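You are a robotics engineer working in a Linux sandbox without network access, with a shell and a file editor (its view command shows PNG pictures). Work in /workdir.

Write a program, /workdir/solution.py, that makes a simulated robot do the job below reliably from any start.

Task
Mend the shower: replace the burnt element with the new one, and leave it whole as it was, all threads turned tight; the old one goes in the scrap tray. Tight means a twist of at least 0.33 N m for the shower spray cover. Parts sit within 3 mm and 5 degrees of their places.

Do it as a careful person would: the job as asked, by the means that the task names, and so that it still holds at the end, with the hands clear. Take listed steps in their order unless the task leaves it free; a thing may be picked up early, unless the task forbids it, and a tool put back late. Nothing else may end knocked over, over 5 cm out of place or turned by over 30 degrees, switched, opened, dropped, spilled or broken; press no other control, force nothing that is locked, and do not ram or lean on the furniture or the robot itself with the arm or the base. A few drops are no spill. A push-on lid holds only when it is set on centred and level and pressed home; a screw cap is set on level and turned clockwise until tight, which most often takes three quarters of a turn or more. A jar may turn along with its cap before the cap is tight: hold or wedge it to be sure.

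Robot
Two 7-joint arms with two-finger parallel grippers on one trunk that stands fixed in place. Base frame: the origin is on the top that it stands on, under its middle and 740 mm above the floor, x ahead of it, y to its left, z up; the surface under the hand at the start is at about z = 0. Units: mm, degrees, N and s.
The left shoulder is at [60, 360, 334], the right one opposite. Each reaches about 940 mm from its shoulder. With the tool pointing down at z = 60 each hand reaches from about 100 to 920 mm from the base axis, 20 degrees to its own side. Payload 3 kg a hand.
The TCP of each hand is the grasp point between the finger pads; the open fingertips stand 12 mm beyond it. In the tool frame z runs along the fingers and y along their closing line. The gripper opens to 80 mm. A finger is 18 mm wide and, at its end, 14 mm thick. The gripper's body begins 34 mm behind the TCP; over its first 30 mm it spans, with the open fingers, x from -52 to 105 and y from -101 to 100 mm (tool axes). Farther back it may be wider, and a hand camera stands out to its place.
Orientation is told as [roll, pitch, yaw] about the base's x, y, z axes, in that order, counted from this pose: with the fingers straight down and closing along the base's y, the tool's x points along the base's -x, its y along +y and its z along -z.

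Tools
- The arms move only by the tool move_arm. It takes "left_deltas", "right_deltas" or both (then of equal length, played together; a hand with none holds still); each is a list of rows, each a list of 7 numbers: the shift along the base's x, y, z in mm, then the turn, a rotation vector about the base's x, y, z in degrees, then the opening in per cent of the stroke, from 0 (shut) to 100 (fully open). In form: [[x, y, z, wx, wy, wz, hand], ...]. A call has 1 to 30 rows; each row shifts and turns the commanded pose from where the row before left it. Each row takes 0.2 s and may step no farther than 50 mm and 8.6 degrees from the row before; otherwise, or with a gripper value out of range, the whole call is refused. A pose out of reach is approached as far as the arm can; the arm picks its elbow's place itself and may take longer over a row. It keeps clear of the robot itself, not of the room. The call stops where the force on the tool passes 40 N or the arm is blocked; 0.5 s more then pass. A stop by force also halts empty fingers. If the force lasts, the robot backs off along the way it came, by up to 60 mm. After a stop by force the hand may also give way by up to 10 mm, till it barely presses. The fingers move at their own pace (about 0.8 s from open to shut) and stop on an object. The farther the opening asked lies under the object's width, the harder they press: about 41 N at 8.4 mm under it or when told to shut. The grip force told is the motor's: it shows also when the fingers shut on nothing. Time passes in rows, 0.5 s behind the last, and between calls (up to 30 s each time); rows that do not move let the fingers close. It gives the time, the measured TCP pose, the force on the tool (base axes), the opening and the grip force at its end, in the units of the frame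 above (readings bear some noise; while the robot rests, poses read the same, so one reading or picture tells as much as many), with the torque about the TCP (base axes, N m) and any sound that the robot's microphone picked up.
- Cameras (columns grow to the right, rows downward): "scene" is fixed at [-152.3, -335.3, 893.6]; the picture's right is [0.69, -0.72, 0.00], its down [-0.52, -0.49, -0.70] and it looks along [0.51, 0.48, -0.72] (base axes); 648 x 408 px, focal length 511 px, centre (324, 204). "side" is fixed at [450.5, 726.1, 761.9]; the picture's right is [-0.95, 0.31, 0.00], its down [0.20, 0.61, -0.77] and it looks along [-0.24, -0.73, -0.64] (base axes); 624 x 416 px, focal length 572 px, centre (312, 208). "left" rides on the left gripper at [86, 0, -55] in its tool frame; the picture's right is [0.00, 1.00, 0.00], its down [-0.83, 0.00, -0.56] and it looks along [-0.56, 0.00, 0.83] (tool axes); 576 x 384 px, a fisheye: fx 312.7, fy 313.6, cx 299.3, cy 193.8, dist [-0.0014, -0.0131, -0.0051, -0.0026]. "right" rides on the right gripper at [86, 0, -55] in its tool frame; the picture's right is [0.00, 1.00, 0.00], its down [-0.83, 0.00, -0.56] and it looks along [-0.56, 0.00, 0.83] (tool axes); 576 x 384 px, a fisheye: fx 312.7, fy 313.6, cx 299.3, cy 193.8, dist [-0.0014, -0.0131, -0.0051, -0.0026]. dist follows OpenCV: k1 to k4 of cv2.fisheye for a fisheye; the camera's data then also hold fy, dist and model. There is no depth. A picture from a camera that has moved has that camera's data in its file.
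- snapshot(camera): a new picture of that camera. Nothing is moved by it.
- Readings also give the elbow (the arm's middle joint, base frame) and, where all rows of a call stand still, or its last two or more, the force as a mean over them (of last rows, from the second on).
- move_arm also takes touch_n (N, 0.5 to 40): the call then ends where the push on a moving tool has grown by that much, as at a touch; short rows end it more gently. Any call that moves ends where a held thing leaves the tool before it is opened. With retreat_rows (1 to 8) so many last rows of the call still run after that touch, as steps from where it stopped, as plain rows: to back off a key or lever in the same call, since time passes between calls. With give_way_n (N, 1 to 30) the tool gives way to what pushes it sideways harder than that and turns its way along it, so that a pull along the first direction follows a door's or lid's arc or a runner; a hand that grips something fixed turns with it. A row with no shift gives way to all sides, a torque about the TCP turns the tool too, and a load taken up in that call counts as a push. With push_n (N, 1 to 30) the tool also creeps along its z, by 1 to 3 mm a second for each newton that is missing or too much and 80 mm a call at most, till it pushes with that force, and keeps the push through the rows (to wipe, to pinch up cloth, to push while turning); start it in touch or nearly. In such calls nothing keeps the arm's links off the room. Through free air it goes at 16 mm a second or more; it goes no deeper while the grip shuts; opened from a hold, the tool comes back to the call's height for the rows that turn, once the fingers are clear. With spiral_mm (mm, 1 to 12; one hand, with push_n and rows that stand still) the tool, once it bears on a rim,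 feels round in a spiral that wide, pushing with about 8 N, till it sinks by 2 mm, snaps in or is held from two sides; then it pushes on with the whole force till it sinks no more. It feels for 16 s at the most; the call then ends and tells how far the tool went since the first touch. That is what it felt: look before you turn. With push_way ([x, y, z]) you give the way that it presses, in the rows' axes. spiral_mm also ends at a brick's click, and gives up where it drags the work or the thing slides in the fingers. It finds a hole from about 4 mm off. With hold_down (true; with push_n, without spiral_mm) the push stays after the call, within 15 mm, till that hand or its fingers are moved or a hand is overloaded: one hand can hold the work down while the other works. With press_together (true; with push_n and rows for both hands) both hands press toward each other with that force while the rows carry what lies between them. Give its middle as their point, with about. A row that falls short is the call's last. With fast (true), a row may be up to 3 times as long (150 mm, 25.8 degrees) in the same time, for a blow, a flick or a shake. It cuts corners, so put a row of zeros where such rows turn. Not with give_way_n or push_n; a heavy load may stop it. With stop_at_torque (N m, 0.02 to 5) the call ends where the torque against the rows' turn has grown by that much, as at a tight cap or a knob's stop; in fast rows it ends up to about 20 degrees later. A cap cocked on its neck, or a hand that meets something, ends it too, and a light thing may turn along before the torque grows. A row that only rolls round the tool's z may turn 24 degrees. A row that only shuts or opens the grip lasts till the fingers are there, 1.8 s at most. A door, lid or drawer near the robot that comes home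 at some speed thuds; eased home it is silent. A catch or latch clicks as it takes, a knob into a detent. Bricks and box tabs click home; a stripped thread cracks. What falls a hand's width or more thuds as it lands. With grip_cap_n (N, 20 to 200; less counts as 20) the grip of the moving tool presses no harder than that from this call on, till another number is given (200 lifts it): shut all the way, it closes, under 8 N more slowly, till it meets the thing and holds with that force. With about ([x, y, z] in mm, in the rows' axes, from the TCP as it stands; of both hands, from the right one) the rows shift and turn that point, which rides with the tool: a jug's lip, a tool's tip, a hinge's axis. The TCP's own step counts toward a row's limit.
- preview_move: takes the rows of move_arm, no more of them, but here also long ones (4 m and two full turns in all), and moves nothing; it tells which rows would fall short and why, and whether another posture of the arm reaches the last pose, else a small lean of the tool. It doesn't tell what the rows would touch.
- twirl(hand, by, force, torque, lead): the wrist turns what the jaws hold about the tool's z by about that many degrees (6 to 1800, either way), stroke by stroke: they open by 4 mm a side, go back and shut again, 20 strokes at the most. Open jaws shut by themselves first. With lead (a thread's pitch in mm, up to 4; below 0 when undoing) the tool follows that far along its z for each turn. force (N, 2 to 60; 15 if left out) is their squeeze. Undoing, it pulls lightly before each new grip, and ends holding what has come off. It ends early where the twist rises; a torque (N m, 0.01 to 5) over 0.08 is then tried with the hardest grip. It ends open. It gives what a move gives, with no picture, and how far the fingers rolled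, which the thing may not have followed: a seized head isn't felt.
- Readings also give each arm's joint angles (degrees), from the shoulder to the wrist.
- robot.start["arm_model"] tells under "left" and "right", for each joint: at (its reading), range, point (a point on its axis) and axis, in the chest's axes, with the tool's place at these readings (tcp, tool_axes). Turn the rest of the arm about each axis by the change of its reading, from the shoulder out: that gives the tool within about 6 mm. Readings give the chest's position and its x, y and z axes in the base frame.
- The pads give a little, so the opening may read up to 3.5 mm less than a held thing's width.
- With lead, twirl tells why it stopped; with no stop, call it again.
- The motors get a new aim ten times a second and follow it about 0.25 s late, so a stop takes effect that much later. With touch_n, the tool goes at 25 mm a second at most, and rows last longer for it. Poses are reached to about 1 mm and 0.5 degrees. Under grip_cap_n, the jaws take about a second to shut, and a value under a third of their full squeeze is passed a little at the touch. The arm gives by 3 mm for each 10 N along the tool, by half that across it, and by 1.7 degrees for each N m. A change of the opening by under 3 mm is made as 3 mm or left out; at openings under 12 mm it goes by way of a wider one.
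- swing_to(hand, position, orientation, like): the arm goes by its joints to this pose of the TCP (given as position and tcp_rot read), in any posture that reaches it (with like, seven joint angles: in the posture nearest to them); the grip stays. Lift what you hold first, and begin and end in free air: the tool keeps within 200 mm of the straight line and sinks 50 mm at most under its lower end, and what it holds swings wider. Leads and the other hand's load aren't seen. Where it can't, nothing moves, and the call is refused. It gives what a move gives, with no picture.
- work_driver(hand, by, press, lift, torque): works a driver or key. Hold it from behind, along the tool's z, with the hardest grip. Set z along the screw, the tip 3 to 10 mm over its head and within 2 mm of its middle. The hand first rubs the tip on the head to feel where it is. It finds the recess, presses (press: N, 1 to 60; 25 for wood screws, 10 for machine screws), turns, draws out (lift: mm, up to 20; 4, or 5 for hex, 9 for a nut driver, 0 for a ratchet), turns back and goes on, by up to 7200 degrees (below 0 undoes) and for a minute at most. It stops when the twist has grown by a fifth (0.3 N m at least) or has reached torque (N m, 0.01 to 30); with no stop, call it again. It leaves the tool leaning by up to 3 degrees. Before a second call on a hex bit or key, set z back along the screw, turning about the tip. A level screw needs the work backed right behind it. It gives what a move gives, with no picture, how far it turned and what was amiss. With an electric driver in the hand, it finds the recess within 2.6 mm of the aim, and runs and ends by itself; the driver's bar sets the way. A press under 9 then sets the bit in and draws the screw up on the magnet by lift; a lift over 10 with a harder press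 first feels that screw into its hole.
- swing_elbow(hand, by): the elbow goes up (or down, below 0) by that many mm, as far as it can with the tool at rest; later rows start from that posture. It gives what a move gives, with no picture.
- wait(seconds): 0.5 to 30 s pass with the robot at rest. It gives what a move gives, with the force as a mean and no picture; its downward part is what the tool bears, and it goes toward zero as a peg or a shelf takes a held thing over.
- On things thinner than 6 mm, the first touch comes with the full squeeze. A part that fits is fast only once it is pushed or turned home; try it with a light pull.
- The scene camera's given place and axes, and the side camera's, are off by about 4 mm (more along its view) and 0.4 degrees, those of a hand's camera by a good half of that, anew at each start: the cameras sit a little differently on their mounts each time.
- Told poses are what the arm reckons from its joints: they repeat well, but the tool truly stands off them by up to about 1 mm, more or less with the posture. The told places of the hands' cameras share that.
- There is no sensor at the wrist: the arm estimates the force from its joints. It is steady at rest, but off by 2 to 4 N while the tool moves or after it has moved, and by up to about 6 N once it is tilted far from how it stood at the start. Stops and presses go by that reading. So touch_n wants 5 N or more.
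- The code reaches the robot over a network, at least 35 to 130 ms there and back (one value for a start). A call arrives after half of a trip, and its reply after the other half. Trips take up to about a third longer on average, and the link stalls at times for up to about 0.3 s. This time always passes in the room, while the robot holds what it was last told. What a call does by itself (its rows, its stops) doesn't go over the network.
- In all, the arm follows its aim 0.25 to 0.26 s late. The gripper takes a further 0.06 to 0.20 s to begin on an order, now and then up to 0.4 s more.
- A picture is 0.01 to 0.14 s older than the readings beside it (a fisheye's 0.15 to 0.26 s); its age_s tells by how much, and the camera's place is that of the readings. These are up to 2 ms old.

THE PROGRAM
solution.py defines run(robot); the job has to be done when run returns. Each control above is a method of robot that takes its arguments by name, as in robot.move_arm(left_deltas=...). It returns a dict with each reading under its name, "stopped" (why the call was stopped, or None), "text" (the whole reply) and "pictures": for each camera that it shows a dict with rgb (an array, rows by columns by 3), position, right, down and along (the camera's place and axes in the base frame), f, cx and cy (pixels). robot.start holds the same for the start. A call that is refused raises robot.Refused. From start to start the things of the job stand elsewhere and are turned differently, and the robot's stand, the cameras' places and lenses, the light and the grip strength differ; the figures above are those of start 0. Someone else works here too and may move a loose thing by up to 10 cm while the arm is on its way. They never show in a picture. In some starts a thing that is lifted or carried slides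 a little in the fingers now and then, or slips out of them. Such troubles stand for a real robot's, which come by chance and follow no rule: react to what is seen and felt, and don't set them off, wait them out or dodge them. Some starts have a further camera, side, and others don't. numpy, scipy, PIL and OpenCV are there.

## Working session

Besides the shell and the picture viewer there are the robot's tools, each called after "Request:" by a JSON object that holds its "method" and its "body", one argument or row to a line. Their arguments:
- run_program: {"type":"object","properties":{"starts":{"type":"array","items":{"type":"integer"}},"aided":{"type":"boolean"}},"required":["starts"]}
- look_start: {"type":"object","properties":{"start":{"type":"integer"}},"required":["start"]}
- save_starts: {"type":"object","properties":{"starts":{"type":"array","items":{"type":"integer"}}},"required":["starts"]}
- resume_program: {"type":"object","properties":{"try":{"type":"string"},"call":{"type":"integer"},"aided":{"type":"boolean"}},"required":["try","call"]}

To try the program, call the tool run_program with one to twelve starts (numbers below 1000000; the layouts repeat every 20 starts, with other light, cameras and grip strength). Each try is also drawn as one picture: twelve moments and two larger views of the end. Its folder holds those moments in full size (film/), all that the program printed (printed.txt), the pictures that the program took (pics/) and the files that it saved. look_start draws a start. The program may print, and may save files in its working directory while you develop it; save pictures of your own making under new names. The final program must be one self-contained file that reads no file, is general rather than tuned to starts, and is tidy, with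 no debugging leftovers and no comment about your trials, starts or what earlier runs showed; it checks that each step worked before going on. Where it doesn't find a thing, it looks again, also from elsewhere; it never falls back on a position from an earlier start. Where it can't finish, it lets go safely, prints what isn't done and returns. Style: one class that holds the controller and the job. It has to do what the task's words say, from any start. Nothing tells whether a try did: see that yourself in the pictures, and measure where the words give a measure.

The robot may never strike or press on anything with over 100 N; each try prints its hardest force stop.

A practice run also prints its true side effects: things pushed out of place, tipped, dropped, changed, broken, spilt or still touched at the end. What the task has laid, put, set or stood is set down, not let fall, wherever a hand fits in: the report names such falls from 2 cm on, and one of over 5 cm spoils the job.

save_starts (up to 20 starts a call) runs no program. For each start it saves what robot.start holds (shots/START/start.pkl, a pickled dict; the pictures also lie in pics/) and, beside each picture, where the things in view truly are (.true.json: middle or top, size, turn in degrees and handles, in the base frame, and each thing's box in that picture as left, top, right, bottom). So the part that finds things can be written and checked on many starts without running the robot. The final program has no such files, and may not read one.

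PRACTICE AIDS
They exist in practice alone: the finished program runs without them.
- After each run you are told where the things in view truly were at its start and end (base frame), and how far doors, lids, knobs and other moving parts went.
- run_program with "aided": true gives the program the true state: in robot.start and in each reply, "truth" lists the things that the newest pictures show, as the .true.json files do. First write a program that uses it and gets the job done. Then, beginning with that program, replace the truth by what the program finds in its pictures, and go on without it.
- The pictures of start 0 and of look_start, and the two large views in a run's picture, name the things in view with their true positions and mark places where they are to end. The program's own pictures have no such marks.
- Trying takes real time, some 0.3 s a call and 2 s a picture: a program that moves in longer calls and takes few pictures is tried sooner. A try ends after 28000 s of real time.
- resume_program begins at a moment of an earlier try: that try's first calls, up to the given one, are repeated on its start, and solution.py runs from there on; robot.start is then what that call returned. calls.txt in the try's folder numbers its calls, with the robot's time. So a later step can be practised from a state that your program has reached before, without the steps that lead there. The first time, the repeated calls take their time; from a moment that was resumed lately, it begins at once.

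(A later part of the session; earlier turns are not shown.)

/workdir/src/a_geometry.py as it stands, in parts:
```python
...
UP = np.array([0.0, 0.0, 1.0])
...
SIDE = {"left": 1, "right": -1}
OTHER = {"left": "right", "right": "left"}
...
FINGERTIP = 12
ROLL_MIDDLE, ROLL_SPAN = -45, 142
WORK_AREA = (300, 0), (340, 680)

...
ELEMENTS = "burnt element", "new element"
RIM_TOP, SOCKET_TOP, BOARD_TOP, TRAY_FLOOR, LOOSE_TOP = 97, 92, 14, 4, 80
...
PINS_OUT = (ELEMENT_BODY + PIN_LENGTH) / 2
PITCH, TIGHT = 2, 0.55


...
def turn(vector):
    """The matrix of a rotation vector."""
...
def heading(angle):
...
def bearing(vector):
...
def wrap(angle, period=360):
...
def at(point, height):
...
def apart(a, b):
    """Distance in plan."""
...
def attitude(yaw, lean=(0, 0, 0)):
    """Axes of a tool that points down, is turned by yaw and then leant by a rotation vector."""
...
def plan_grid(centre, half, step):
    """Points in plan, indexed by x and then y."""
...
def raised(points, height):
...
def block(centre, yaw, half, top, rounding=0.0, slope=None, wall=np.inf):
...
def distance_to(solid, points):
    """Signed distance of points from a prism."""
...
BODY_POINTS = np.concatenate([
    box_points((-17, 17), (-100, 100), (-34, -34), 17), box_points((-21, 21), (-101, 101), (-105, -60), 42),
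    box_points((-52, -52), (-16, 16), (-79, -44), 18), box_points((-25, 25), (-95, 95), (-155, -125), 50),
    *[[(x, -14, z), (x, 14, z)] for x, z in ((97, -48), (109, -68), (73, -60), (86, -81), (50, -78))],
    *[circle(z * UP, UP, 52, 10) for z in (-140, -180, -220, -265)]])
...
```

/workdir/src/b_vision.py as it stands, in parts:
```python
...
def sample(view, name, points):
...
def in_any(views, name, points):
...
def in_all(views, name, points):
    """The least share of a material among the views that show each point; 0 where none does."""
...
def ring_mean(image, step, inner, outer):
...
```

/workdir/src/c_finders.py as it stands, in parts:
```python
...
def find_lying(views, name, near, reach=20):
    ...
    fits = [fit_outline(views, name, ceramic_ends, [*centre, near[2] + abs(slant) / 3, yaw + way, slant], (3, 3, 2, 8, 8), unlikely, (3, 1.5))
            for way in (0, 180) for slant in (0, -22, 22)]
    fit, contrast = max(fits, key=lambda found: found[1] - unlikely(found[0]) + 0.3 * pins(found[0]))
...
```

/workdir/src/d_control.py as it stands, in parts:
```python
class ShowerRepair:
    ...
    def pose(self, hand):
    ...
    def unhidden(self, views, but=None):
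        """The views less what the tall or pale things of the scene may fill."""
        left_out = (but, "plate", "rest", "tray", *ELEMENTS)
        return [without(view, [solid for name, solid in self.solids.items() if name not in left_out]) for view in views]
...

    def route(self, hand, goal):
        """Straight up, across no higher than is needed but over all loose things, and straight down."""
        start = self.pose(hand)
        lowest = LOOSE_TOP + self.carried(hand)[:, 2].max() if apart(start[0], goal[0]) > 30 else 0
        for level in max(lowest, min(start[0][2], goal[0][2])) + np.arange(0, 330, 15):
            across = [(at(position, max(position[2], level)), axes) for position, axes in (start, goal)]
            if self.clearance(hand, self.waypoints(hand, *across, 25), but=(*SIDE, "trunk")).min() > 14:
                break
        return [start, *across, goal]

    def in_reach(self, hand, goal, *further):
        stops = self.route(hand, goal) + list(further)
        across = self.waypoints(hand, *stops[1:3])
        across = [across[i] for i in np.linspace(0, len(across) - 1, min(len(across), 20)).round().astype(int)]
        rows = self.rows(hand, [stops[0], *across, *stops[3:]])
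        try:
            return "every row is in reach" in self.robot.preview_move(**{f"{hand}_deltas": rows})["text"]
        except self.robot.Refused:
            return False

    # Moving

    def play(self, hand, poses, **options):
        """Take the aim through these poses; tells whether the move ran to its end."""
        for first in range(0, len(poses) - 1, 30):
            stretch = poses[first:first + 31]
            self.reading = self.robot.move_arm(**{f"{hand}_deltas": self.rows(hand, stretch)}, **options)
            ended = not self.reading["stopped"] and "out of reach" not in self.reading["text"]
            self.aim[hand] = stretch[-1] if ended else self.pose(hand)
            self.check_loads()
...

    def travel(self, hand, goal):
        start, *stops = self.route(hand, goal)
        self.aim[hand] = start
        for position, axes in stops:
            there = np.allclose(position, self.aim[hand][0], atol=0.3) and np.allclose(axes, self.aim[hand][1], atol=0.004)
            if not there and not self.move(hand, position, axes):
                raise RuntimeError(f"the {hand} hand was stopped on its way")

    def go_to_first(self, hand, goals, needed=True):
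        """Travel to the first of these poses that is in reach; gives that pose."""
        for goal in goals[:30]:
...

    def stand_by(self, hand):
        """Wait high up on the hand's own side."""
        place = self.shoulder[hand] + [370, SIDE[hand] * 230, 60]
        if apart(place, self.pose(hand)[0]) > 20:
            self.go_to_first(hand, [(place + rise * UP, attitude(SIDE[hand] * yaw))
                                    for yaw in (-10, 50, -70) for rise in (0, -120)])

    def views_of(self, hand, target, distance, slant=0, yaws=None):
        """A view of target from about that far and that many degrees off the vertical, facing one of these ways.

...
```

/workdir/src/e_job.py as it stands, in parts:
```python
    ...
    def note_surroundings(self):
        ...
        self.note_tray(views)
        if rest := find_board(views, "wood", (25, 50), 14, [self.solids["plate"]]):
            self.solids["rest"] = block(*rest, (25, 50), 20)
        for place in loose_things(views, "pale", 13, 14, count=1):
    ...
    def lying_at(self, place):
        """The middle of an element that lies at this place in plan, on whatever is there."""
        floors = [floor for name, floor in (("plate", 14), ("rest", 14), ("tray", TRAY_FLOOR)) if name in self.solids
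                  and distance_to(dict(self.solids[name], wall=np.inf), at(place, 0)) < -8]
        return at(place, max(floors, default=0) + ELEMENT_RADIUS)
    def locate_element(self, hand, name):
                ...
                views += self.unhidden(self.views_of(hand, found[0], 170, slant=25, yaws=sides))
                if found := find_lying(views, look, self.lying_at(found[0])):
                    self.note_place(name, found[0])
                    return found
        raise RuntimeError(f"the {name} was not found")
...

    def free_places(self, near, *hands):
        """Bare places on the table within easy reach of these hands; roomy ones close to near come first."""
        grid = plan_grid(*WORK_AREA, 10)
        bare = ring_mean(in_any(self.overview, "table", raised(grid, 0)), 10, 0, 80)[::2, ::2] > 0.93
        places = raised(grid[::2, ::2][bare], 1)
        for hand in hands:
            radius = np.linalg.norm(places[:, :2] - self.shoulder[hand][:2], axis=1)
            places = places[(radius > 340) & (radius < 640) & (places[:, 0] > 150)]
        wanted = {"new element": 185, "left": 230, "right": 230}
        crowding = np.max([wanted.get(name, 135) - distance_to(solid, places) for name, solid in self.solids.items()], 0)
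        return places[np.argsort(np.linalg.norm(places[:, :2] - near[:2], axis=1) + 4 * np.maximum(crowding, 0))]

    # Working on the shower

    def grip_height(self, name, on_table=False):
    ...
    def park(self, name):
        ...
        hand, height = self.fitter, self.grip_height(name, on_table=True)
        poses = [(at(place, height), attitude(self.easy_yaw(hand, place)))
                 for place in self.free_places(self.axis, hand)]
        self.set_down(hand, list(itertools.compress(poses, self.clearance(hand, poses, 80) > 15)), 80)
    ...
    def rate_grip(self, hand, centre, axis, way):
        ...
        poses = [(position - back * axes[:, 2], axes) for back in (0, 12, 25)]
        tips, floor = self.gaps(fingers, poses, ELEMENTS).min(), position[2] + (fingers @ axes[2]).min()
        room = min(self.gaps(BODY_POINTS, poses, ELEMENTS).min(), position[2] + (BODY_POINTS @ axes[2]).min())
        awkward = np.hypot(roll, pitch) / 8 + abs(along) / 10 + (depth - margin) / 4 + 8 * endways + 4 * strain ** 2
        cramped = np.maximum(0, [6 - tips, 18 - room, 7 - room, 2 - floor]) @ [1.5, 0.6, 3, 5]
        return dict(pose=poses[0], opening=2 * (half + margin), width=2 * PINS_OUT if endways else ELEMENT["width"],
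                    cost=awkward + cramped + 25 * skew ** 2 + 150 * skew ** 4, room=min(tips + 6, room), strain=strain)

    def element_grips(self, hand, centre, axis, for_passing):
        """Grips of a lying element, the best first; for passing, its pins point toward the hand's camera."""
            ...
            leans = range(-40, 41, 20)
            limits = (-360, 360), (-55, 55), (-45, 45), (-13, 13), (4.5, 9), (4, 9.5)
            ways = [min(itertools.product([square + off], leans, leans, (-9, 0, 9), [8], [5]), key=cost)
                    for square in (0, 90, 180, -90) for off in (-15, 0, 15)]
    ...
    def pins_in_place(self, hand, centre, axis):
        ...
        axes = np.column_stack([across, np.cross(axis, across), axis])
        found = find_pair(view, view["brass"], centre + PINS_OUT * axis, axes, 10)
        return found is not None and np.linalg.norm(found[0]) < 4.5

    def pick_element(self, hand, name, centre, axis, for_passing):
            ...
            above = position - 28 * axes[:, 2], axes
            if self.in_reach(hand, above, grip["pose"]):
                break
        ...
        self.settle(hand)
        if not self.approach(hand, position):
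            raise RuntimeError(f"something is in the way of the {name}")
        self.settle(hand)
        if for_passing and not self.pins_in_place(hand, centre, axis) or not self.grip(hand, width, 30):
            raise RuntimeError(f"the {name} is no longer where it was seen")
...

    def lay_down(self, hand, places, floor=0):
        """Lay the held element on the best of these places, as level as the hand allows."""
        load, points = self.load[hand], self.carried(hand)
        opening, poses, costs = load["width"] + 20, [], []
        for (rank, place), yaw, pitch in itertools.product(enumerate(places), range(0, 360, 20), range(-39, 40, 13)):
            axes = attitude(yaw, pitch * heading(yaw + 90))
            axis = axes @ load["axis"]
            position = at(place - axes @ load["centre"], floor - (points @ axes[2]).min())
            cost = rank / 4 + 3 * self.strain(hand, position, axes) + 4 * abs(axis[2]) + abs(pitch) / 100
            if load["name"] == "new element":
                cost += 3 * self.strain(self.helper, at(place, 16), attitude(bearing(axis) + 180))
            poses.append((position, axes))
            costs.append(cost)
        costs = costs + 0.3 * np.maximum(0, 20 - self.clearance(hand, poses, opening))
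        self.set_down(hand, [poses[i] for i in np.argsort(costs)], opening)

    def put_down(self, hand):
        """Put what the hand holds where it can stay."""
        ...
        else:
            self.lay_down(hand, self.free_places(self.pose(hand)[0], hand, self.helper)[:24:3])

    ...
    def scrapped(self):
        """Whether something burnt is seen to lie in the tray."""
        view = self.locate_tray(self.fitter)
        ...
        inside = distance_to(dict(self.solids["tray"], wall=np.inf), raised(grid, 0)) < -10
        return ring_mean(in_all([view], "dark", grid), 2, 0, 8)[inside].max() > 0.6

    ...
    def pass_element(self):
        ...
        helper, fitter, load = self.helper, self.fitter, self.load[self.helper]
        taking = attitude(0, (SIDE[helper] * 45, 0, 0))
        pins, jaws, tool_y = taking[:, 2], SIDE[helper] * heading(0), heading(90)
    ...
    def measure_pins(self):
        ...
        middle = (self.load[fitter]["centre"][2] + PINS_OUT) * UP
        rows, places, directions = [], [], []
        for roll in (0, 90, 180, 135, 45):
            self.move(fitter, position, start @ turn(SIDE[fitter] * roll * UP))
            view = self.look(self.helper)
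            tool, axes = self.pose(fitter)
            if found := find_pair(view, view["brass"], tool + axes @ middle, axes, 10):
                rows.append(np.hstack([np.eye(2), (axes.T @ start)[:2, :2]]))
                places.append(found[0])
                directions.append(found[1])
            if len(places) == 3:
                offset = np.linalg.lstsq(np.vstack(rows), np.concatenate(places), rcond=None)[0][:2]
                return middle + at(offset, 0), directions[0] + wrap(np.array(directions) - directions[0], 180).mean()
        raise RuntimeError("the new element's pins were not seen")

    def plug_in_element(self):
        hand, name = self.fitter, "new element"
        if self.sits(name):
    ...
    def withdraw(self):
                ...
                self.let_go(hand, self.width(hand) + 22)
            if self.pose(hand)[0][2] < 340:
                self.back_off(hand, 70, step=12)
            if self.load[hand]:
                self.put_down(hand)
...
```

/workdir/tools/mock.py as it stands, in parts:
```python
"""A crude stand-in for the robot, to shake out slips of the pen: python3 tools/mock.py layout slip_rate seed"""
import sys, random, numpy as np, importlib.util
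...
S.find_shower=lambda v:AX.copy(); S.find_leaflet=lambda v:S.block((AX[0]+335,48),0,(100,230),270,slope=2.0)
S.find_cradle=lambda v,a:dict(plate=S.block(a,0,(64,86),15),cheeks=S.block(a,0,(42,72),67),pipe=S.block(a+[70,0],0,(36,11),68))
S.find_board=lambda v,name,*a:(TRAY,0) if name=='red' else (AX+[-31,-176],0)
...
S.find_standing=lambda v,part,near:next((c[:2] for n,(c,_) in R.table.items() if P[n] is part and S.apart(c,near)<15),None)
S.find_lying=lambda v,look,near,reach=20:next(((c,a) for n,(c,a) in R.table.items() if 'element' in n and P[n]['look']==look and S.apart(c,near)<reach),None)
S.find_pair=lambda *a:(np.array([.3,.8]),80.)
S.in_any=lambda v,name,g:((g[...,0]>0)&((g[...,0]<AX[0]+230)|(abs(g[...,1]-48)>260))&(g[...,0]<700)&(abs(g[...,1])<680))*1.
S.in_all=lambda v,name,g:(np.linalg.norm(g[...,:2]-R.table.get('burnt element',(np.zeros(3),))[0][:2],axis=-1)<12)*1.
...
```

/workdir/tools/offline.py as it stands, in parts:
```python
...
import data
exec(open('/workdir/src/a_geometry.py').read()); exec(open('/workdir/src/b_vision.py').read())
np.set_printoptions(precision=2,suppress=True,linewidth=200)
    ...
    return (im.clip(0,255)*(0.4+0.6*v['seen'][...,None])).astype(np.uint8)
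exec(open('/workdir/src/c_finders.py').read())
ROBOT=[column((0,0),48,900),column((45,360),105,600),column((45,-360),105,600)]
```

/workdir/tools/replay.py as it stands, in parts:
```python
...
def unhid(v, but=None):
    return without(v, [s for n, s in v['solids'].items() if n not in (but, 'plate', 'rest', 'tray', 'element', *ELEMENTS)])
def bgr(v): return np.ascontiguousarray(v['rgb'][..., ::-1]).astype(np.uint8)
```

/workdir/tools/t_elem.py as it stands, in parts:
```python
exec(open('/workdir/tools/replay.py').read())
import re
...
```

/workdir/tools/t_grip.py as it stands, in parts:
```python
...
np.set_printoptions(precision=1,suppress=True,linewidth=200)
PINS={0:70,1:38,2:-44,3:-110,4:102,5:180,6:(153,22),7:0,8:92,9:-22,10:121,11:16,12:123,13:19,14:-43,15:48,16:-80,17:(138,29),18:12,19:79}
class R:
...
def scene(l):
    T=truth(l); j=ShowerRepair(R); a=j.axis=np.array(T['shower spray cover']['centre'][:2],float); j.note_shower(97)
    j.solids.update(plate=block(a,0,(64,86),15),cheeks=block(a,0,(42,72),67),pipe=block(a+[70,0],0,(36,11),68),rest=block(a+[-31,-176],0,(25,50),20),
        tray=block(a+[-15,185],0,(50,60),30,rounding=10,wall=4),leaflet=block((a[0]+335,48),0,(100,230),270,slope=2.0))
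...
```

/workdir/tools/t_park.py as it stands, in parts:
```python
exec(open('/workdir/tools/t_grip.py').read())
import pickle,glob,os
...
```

```bash
cd /workdir; python3 - <<'EOF'
def sub(p,pairs):
    s=open(p).read()
    for a,b in pairs:
        if isinstance(a,tuple):
            i=s.index(a[0]); j=s.index(a[1],i); s=s[:i]+b+s[j:]
        else:
            assert s.count(a)==1,(s.count(a),a); s=s.replace(a,b)
    open(p,'w').write(s)
sub('src/c_finders.py',[("for slant in (0, -22, 22)]","for slant in (0, -20, 20, -38, 38)]")])
sub('src/d_control.py',[
(("    def route(self","    # Moving"),'''    def route(self, hand, goal):
        """The poses between a straight rise and a straight fall to goal: over all loose things, but no higher."""
        start = self.pose(hand)
        positions, axes = zip(*self.waypoints(hand, start, goal, STRIDE))
        lowest = LOOSE_TOP + self.carried(hand)[:, 2].max() if apart(start[0], goal[0]) > 30 else 0
        heights = np.maximum(np.array(positions)[:, 2], lowest)
        for _ in range(22):
            poses = [(at(position, height), turned) for position, height, turned in zip(positions, heights, axes)]
            tight = self.clearance(hand, poses, but=(*SIDE, "trunk")) < 14
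            if not tight.any():
                break
            heights += 15 * tight
        needed = np.where(heights > np.array(positions)[:, 2], heights, 0)
        heights = np.maximum(heights, ndimage.maximum_filter1d(needed, 3))
        heights = np.minimum(np.maximum.accumulate(heights), np.maximum.accumulate(heights[::-1])[::-1])
        index = np.arange(len(heights))
        heights = (heights - STRIDE * np.abs(index[:, None] - index)).max(1)
        return [(at(position, height), turned) for position, height, turned in zip(positions, heights, axes)]

    def in_reach(self, hand, goal, *further):
        across = self.route(hand, goal)
        across = [across[i] for i in np.linspace(0, len(across) - 1, min(len(across), 22)).round().astype(int)]
        rows = self.rows(hand, [self.pose(hand), *across, goal, *further])
        try:
            return "every row is in reach" in self.robot.preview_move(**{f"{hand}_deltas": rows})["text"]
        except self.robot.Refused:
            return False

'''),
(("    def travel(self","    def go_to_first"),'''    def travel(self, hand, goal):
        start, across = self.pose(hand), self.route(hand, goal)
        self.aim[hand] = start
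        for leg in (self.waypoints(hand, start, across[0]), across, self.waypoints(hand, across[-1], goal)):
            idle = np.allclose(leg[0][0], leg[-1][0], atol=0.3) and np.allclose(leg[0][1], leg[-1][1], atol=0.004)
            if not idle and not self.play(hand, leg):
                raise RuntimeError(f"the {hand} hand was stopped on its way")
        self.aim[hand] = goal

'''),
(("    def stand_by(self","    def views_of"),'''    def stand_by(self, hand):
        """Wait high up on the hand's own side; a hand that is hemmed in by the other arm edges away first."""
        place, position = self.shoulder[hand] + [370, SIDE[hand] * 230, 60], self.pose(hand)[0]
        poses = [(place + rise * UP, attitude(SIDE[hand] * yaw)) for yaw in (-10, 50, -70) for rise in (0, -120)]
        if apart(place, position) > 20 and not self.go_to_first(hand, poses, needed=False):
            self.shift(hand, 40 * heading(bearing(position - self.shoulder[OTHER[hand]])), touch_n=9)
            self.go_to_first(hand, poses)

'''),
])
sub('src/a_geometry.py',[("ROLL_MIDDLE, ROLL_SPAN = -45, 142\n","STRIDE = 35\nROLL_MIDDLE, ROLL_SPAN = -45, 142\n")])
sub('src/e_job.py',[
('''        if rest := find_board(views, "wood", (25, 50), 14, [self.solids["plate"]]):
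            self.solids["rest"] = block(*rest, (25, 50), 20)''','''        if rest := find_board(views, "wood", (25, 50), BOARD_TOP, [self.solids["plate"]]):
            self.solids.update(rest=block(*rest, (25, 50), BOARD_TOP), studs=block(*rest, (9, 42), BOARD_TOP + 7))'''),
('''        floors = [floor for name, floor in (("plate", 14), ("rest", 14), ("tray", TRAY_FLOOR)) if name in self.solids
                  and distance_to''','''        floors = [floor for name, floor in (("plate", BOARD_TOP), ("rest", BOARD_TOP), ("tray", TRAY_FLOOR))
                  if name in self.solids and distance_to'''),
('''                if found := find_lying(views, look, self.lying_at(found[0])):
                    self.note_place(name, found[0])
                    return found''','''                if (found := find_lying(views, look, self.lying_at(found[0]))) and found[2] > 0.3:
                    self.note_place(name, found[0])
                    return found[:2]'''),
(("    def free_places(self","    # Working on the shower"),'''    def free_places(self, near, *hands):
        """Bare places on the table within easy reach of these hands; roomy ones close to near come first."""
        grid = plan_grid(*WORK_AREA, 10)
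        bare = ring_mean(in_any(self.overview, "table", raised(grid, 0)), 10, 0, 80)[::2, ::2] > 0.93
        places = raised(grid[::2, ::2][bare], 1)
        for hand in hands:
            radius = np.linalg.norm(places[:, :2] - self.shoulder[hand][:2], axis=1)
            places = places[(radius > 370) & (radius < 680) & (places[:, 0] > 150) & (abs(places[:, 1]) < 560)]
        wanted = {"new element": 185, "left": 230, "right": 230}
        crowding = [wanted.get(name, 135) - distance_to(solid, places) for name, solid in self.solids.items()]
        distance = np.linalg.norm(places[:, :2] - near[:2], axis=1)
        return places[np.argsort(distance + 4 * np.maximum(np.max(crowding, 0), 0))]

'''),
('''        poses = [(at(place, height), attitude(self.easy_yaw(hand, place)))
                 for place in self.free_places(self.axis, hand)]''','''        places = self.free_places(self.shoulder[hand] + [430, SIDE[hand] * 120, 0], hand)
        poses = [(at(place, height), attitude(self.easy_yaw(hand, place))) for place in places]'''),
(('        tips, floor = self.gaps(fingers','    def element_grips'),'''        tips, floor = self.gaps(fingers, poses, ELEMENTS).min(), position[2] + (fingers @ axes[2]).min()
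        room = min(self.gaps(BODY_POINTS, poses, ELEMENTS).min(), position[2] + (BODY_POINTS @ axes[2]).min())
        awkward = np.hypot(roll, pitch) / 8 + abs(along) / 10 + (depth - margin) / 4 + 6 * endways + 4 * strain ** 2
        cramped = np.maximum(0, [5 - tips, 1 - tips, 18 - room, 7 - room, 2 - floor, depth - 9]) @ [1, 4, 0.6, 3, 5, 1.6]
        return dict(pose=poses[0], opening=2 * (half + margin), width=2 * PINS_OUT if endways else 20, depth=depth,
                    cost=awkward + cramped + 25 * skew ** 2 + 150 * skew ** 4, room=min(tips + 5, room), strain=strain)

'''),
('''            limits = (-360, 360), (-55, 55), (-45, 45), (-13, 13), (4.5, 9), (4, 9.5)
            ways = [min(itertools.product([square + off], leans, leans, (-9, 0, 9), [8], [5]), key=cost)''','''            limits = (-360, 360), (-55, 55), (-45, 45), (-14, 14), (4.5, SHALLOWEST - 1), (4, 9.5)
            ways = [min(itertools.product([square + off], leans, leans, (-10, 0, 10), (8, 14), [5]), key=cost)'''),
('''        found = find_pair(view, view["brass"], centre + PINS_OUT * axis, axes, 10)
''','''        found = find_pins(view, centre + PINS_OUT * axis, axes)
'''),
('''            if self.in_reach(hand, above, grip["pose"]):''','''            if self.in_reach(hand, above, grip["pose"], above, (above[0] + 60 * UP, axes)):'''),
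('''        if not self.approach(hand, position):
            raise RuntimeError(f"something is in the way of the {name}")
        self.settle(hand)
        if for_passing and''','''        if self.approach(hand, position):
            self.settle(hand)
        elif for_passing or grip["depth"] + (position - self.pose(hand)[0]) @ axes[:, 2] > SHALLOWEST + 1:
            raise RuntimeError(f"something is in the way of the {name}")
        position = self.aim[hand][0]
        if for_passing and'''),
(("    def lay_down(self","    def put_down"),'''    def lay_down(self, hand, places, floor=0):
        """Lay the held element on one of these places, as level as may be; a new one, ready to be picked up."""
        load, points = self.load[hand], self.carried(hand)
        opening, poses, regrips, costs = load["width"] + 20, [], [], []
        for (rank, place), yaw, pitch in itertools.product(enumerate(places), range(0, 360, 20), range(-39, 40, 13)):
            axes = attitude(yaw, pitch * heading(yaw + 90))
            axis = axes @ load["axis"]
            poses.append((at(place - axes @ load["centre"], floor - (points @ axes[2]).min()), axes))
            regrips.append((at(place + 10 * axis, 16), attitude(bearing(axis) + 180)))
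            costs.append(rank / 10 + 3 * self.strain(hand, *poses[-1]) + 16 * abs(axis[2]) + abs(pitch) / 100)
        costs = costs + 0.5 * np.maximum(0, 20 - self.clearance(hand, poses, opening))
        if load["name"] == "new element":
            costs += [4 * self.strain(self.helper, *pose) for pose in regrips]
            costs += 0.15 * np.maximum(0, 45 - self.gaps(BODY_POINTS, regrips))
        self.set_down(hand, [poses[i] for i in np.argsort(costs)], opening)

'''),
('''self.free_places(self.pose(hand)[0], hand, self.helper)[:24:3])''','''self.free_places(self.pose(hand)[0], hand, self.helper)[:48:3])'''),
('''        """Whether something burnt is seen to lie in the tray."""''','''        """Whether something as large as an element is seen in the red tray."""'''),
('''        return ring_mean(in_all([view], "dark", grid), 2, 0, 8)[inside].max() > 0.6''','''        other = sample(view, "seen", grid) * (1 - sample(view, "red", grid))
        return ring_mean(other, 2, 0, 8)[inside].max() > 0.7'''),
('''taking = attitude(0, (SIDE[helper] * 45, 0, 0))''','''taking = attitude(0, (SIDE[helper] * 80, 0, 0))'''),
(("        rows, places, directions = [], [], []","    def plug_in_element"),'''        rows, places, directions = [], [], []
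        for roll in (0, 80, -80, -40, 40):
            if len(places) < 3:
                self.move(fitter, position, start @ turn(SIDE[fitter] * roll * UP))
                view = self.look(self.helper)
                tool, axes = self.pose(fitter)
                if found := find_pins(view, tool + axes @ middle, axes):
                    rows.append(np.hstack([np.eye(2), (axes.T @ start)[:2, :2]]))
                    places.append(found[0])
                    directions.append(found[1])
        if not places:
            raise RuntimeError("the new element's pins were not seen")
        offset = np.linalg.lstsq(np.vstack(rows), np.concatenate(places), rcond=None)[0][:2]
        return middle + at(offset, 0), directions[0] + wrap(np.array(directions) - directions[0], 180).mean()

'''),
('''            if self.pose(hand)[0][2] < 340:
                self.back_off(hand, 70, step=12)
''','''            if np.linalg.norm(self.pose(hand)[0] - self.pose(OTHER[hand])[0]) < 150:
                self.back_off(hand, 110, step=12)
            elif self.pose(hand)[0][2] < 170:
                self.back_off(hand, 28, step=12)
'''),
])
sub('src/a_geometry.py',[("PITCH, TIGHT = 2, 0.55\n","SHALLOWEST = FINGERTIP + 3.5\nPITCH, TIGHT = 2, 0.55\n")])
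sub('src/d_control.py',[('(but, "plate", "rest", "tray", *ELEMENTS)','(but, "plate", "rest", "studs", "tray", *ELEMENTS)')])
sub('tools/replay.py',[("'rest', 'tray', 'element'","'rest', 'studs', 'tray', 'element'")])
sub('tools/mock.py',[("next(((c,a) for n","next(((c,a,1) for n"),("S.find_pair=lambda *a:(np.array([.3,.8]),80.)","S.find_pair=lambda *a:(np.array([.3,.8]),80.)\nS.sample=lambda v,name,g:1.*(name=='seen')+(name=='red')*(1-S.in_all(v,name,g))")])
sub('tools/t_grip.py',[("17:(138,29)","17:(181,37)"),("(64,86),15)","(64,86),14)"),("rest=block(a+[-31,-176],0,(25,50),20)","rest=block(a+[-31,-176],0,(25,50),14),studs=block(a+[-31,-176],0,(9,42),21)"),("6:(153,22)","6:(120,24)")])
EOF
tools/build.sh; sed -i 's/ tip{j.gaps/ d{g["depth"]:.0f} tip{j.gaps/' /tmp/t2.py; sed -i 's/for l in range(20)/for l in map(int,sys.argv[1:])/' /tmp/t2.py; python3 /tmp/t2.py 2 5 6 7 > /tmp/e0.txt &  python3 /tmp/t2.py 10 14 17 18 > /tmp/e1.txt; wait; cat /tmp/e0.txt /tmp/e1.txt
```

```text
1498 solution.py
 2 l | c17 -125 [ 22. -20.] o57 w47 sk81 d9 tip1.1 room18 s0.0 | c24 -125 [ 22. -21.] o57 w47 sk82 d9 tip1.0 room19 s1.4
 5 r | c23 -83 [-19.   1.] o68 w47 sk82 d9 tip1.0 room14 s1.3 | c16 -82 [-19.   1.] o68 w47 sk82 d9 tip1.3 room14 s0.0
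 6 l direct
 7 l | c25 -16 [-12.  -8.] o48 w20 sk17 d11 tip1.0 room13 s1.4 | c17 165 [-12. -10.] o48 w20 sk16 d11 tip1.0 room11 s0.0
10 l | c6 -57 [-4. 11.] o43 w20 sk2 d9 tip1.0 room28 s0.0 | c8 124 [-9. 13.] o42 w20 sk3 d11 tip4.4 room46 s0.5
14 r | c14 137 [  7. -11.] o41 w20 sk0 d10 tip7.4 room7 s1.0 | c10 137 [  8. -11.] o36 w20 sk0 d9 tip8.3 room7 s0.0
17 r | c9 19 [-16.  40.] o37 w20 sk13 d9 tip5.0 room14 s0.0 | c11 21 [-18.  42.] o37 w20 sk15 d9 tip4.9 room12 s0.4
18 l | c17 -88 [29.  2.] o68 w47 sk80 d8 tip4.8 room10 s0.0 | c15 94 [19.  2.] o68 w47 sk82 d9 tip5.0 room12 s0.5
```

```bash
cd /workdir && ls && wc -l src/*.py
```

```text
exp
pics
runs
shots
solution.py
src
start0
tools
v
  175 src/a_geometry.py
  239 src/b_vision.py
  107 src/c_finders.py
  313 src/d_control.py
  664 src/e_job.py
 1498 total
```

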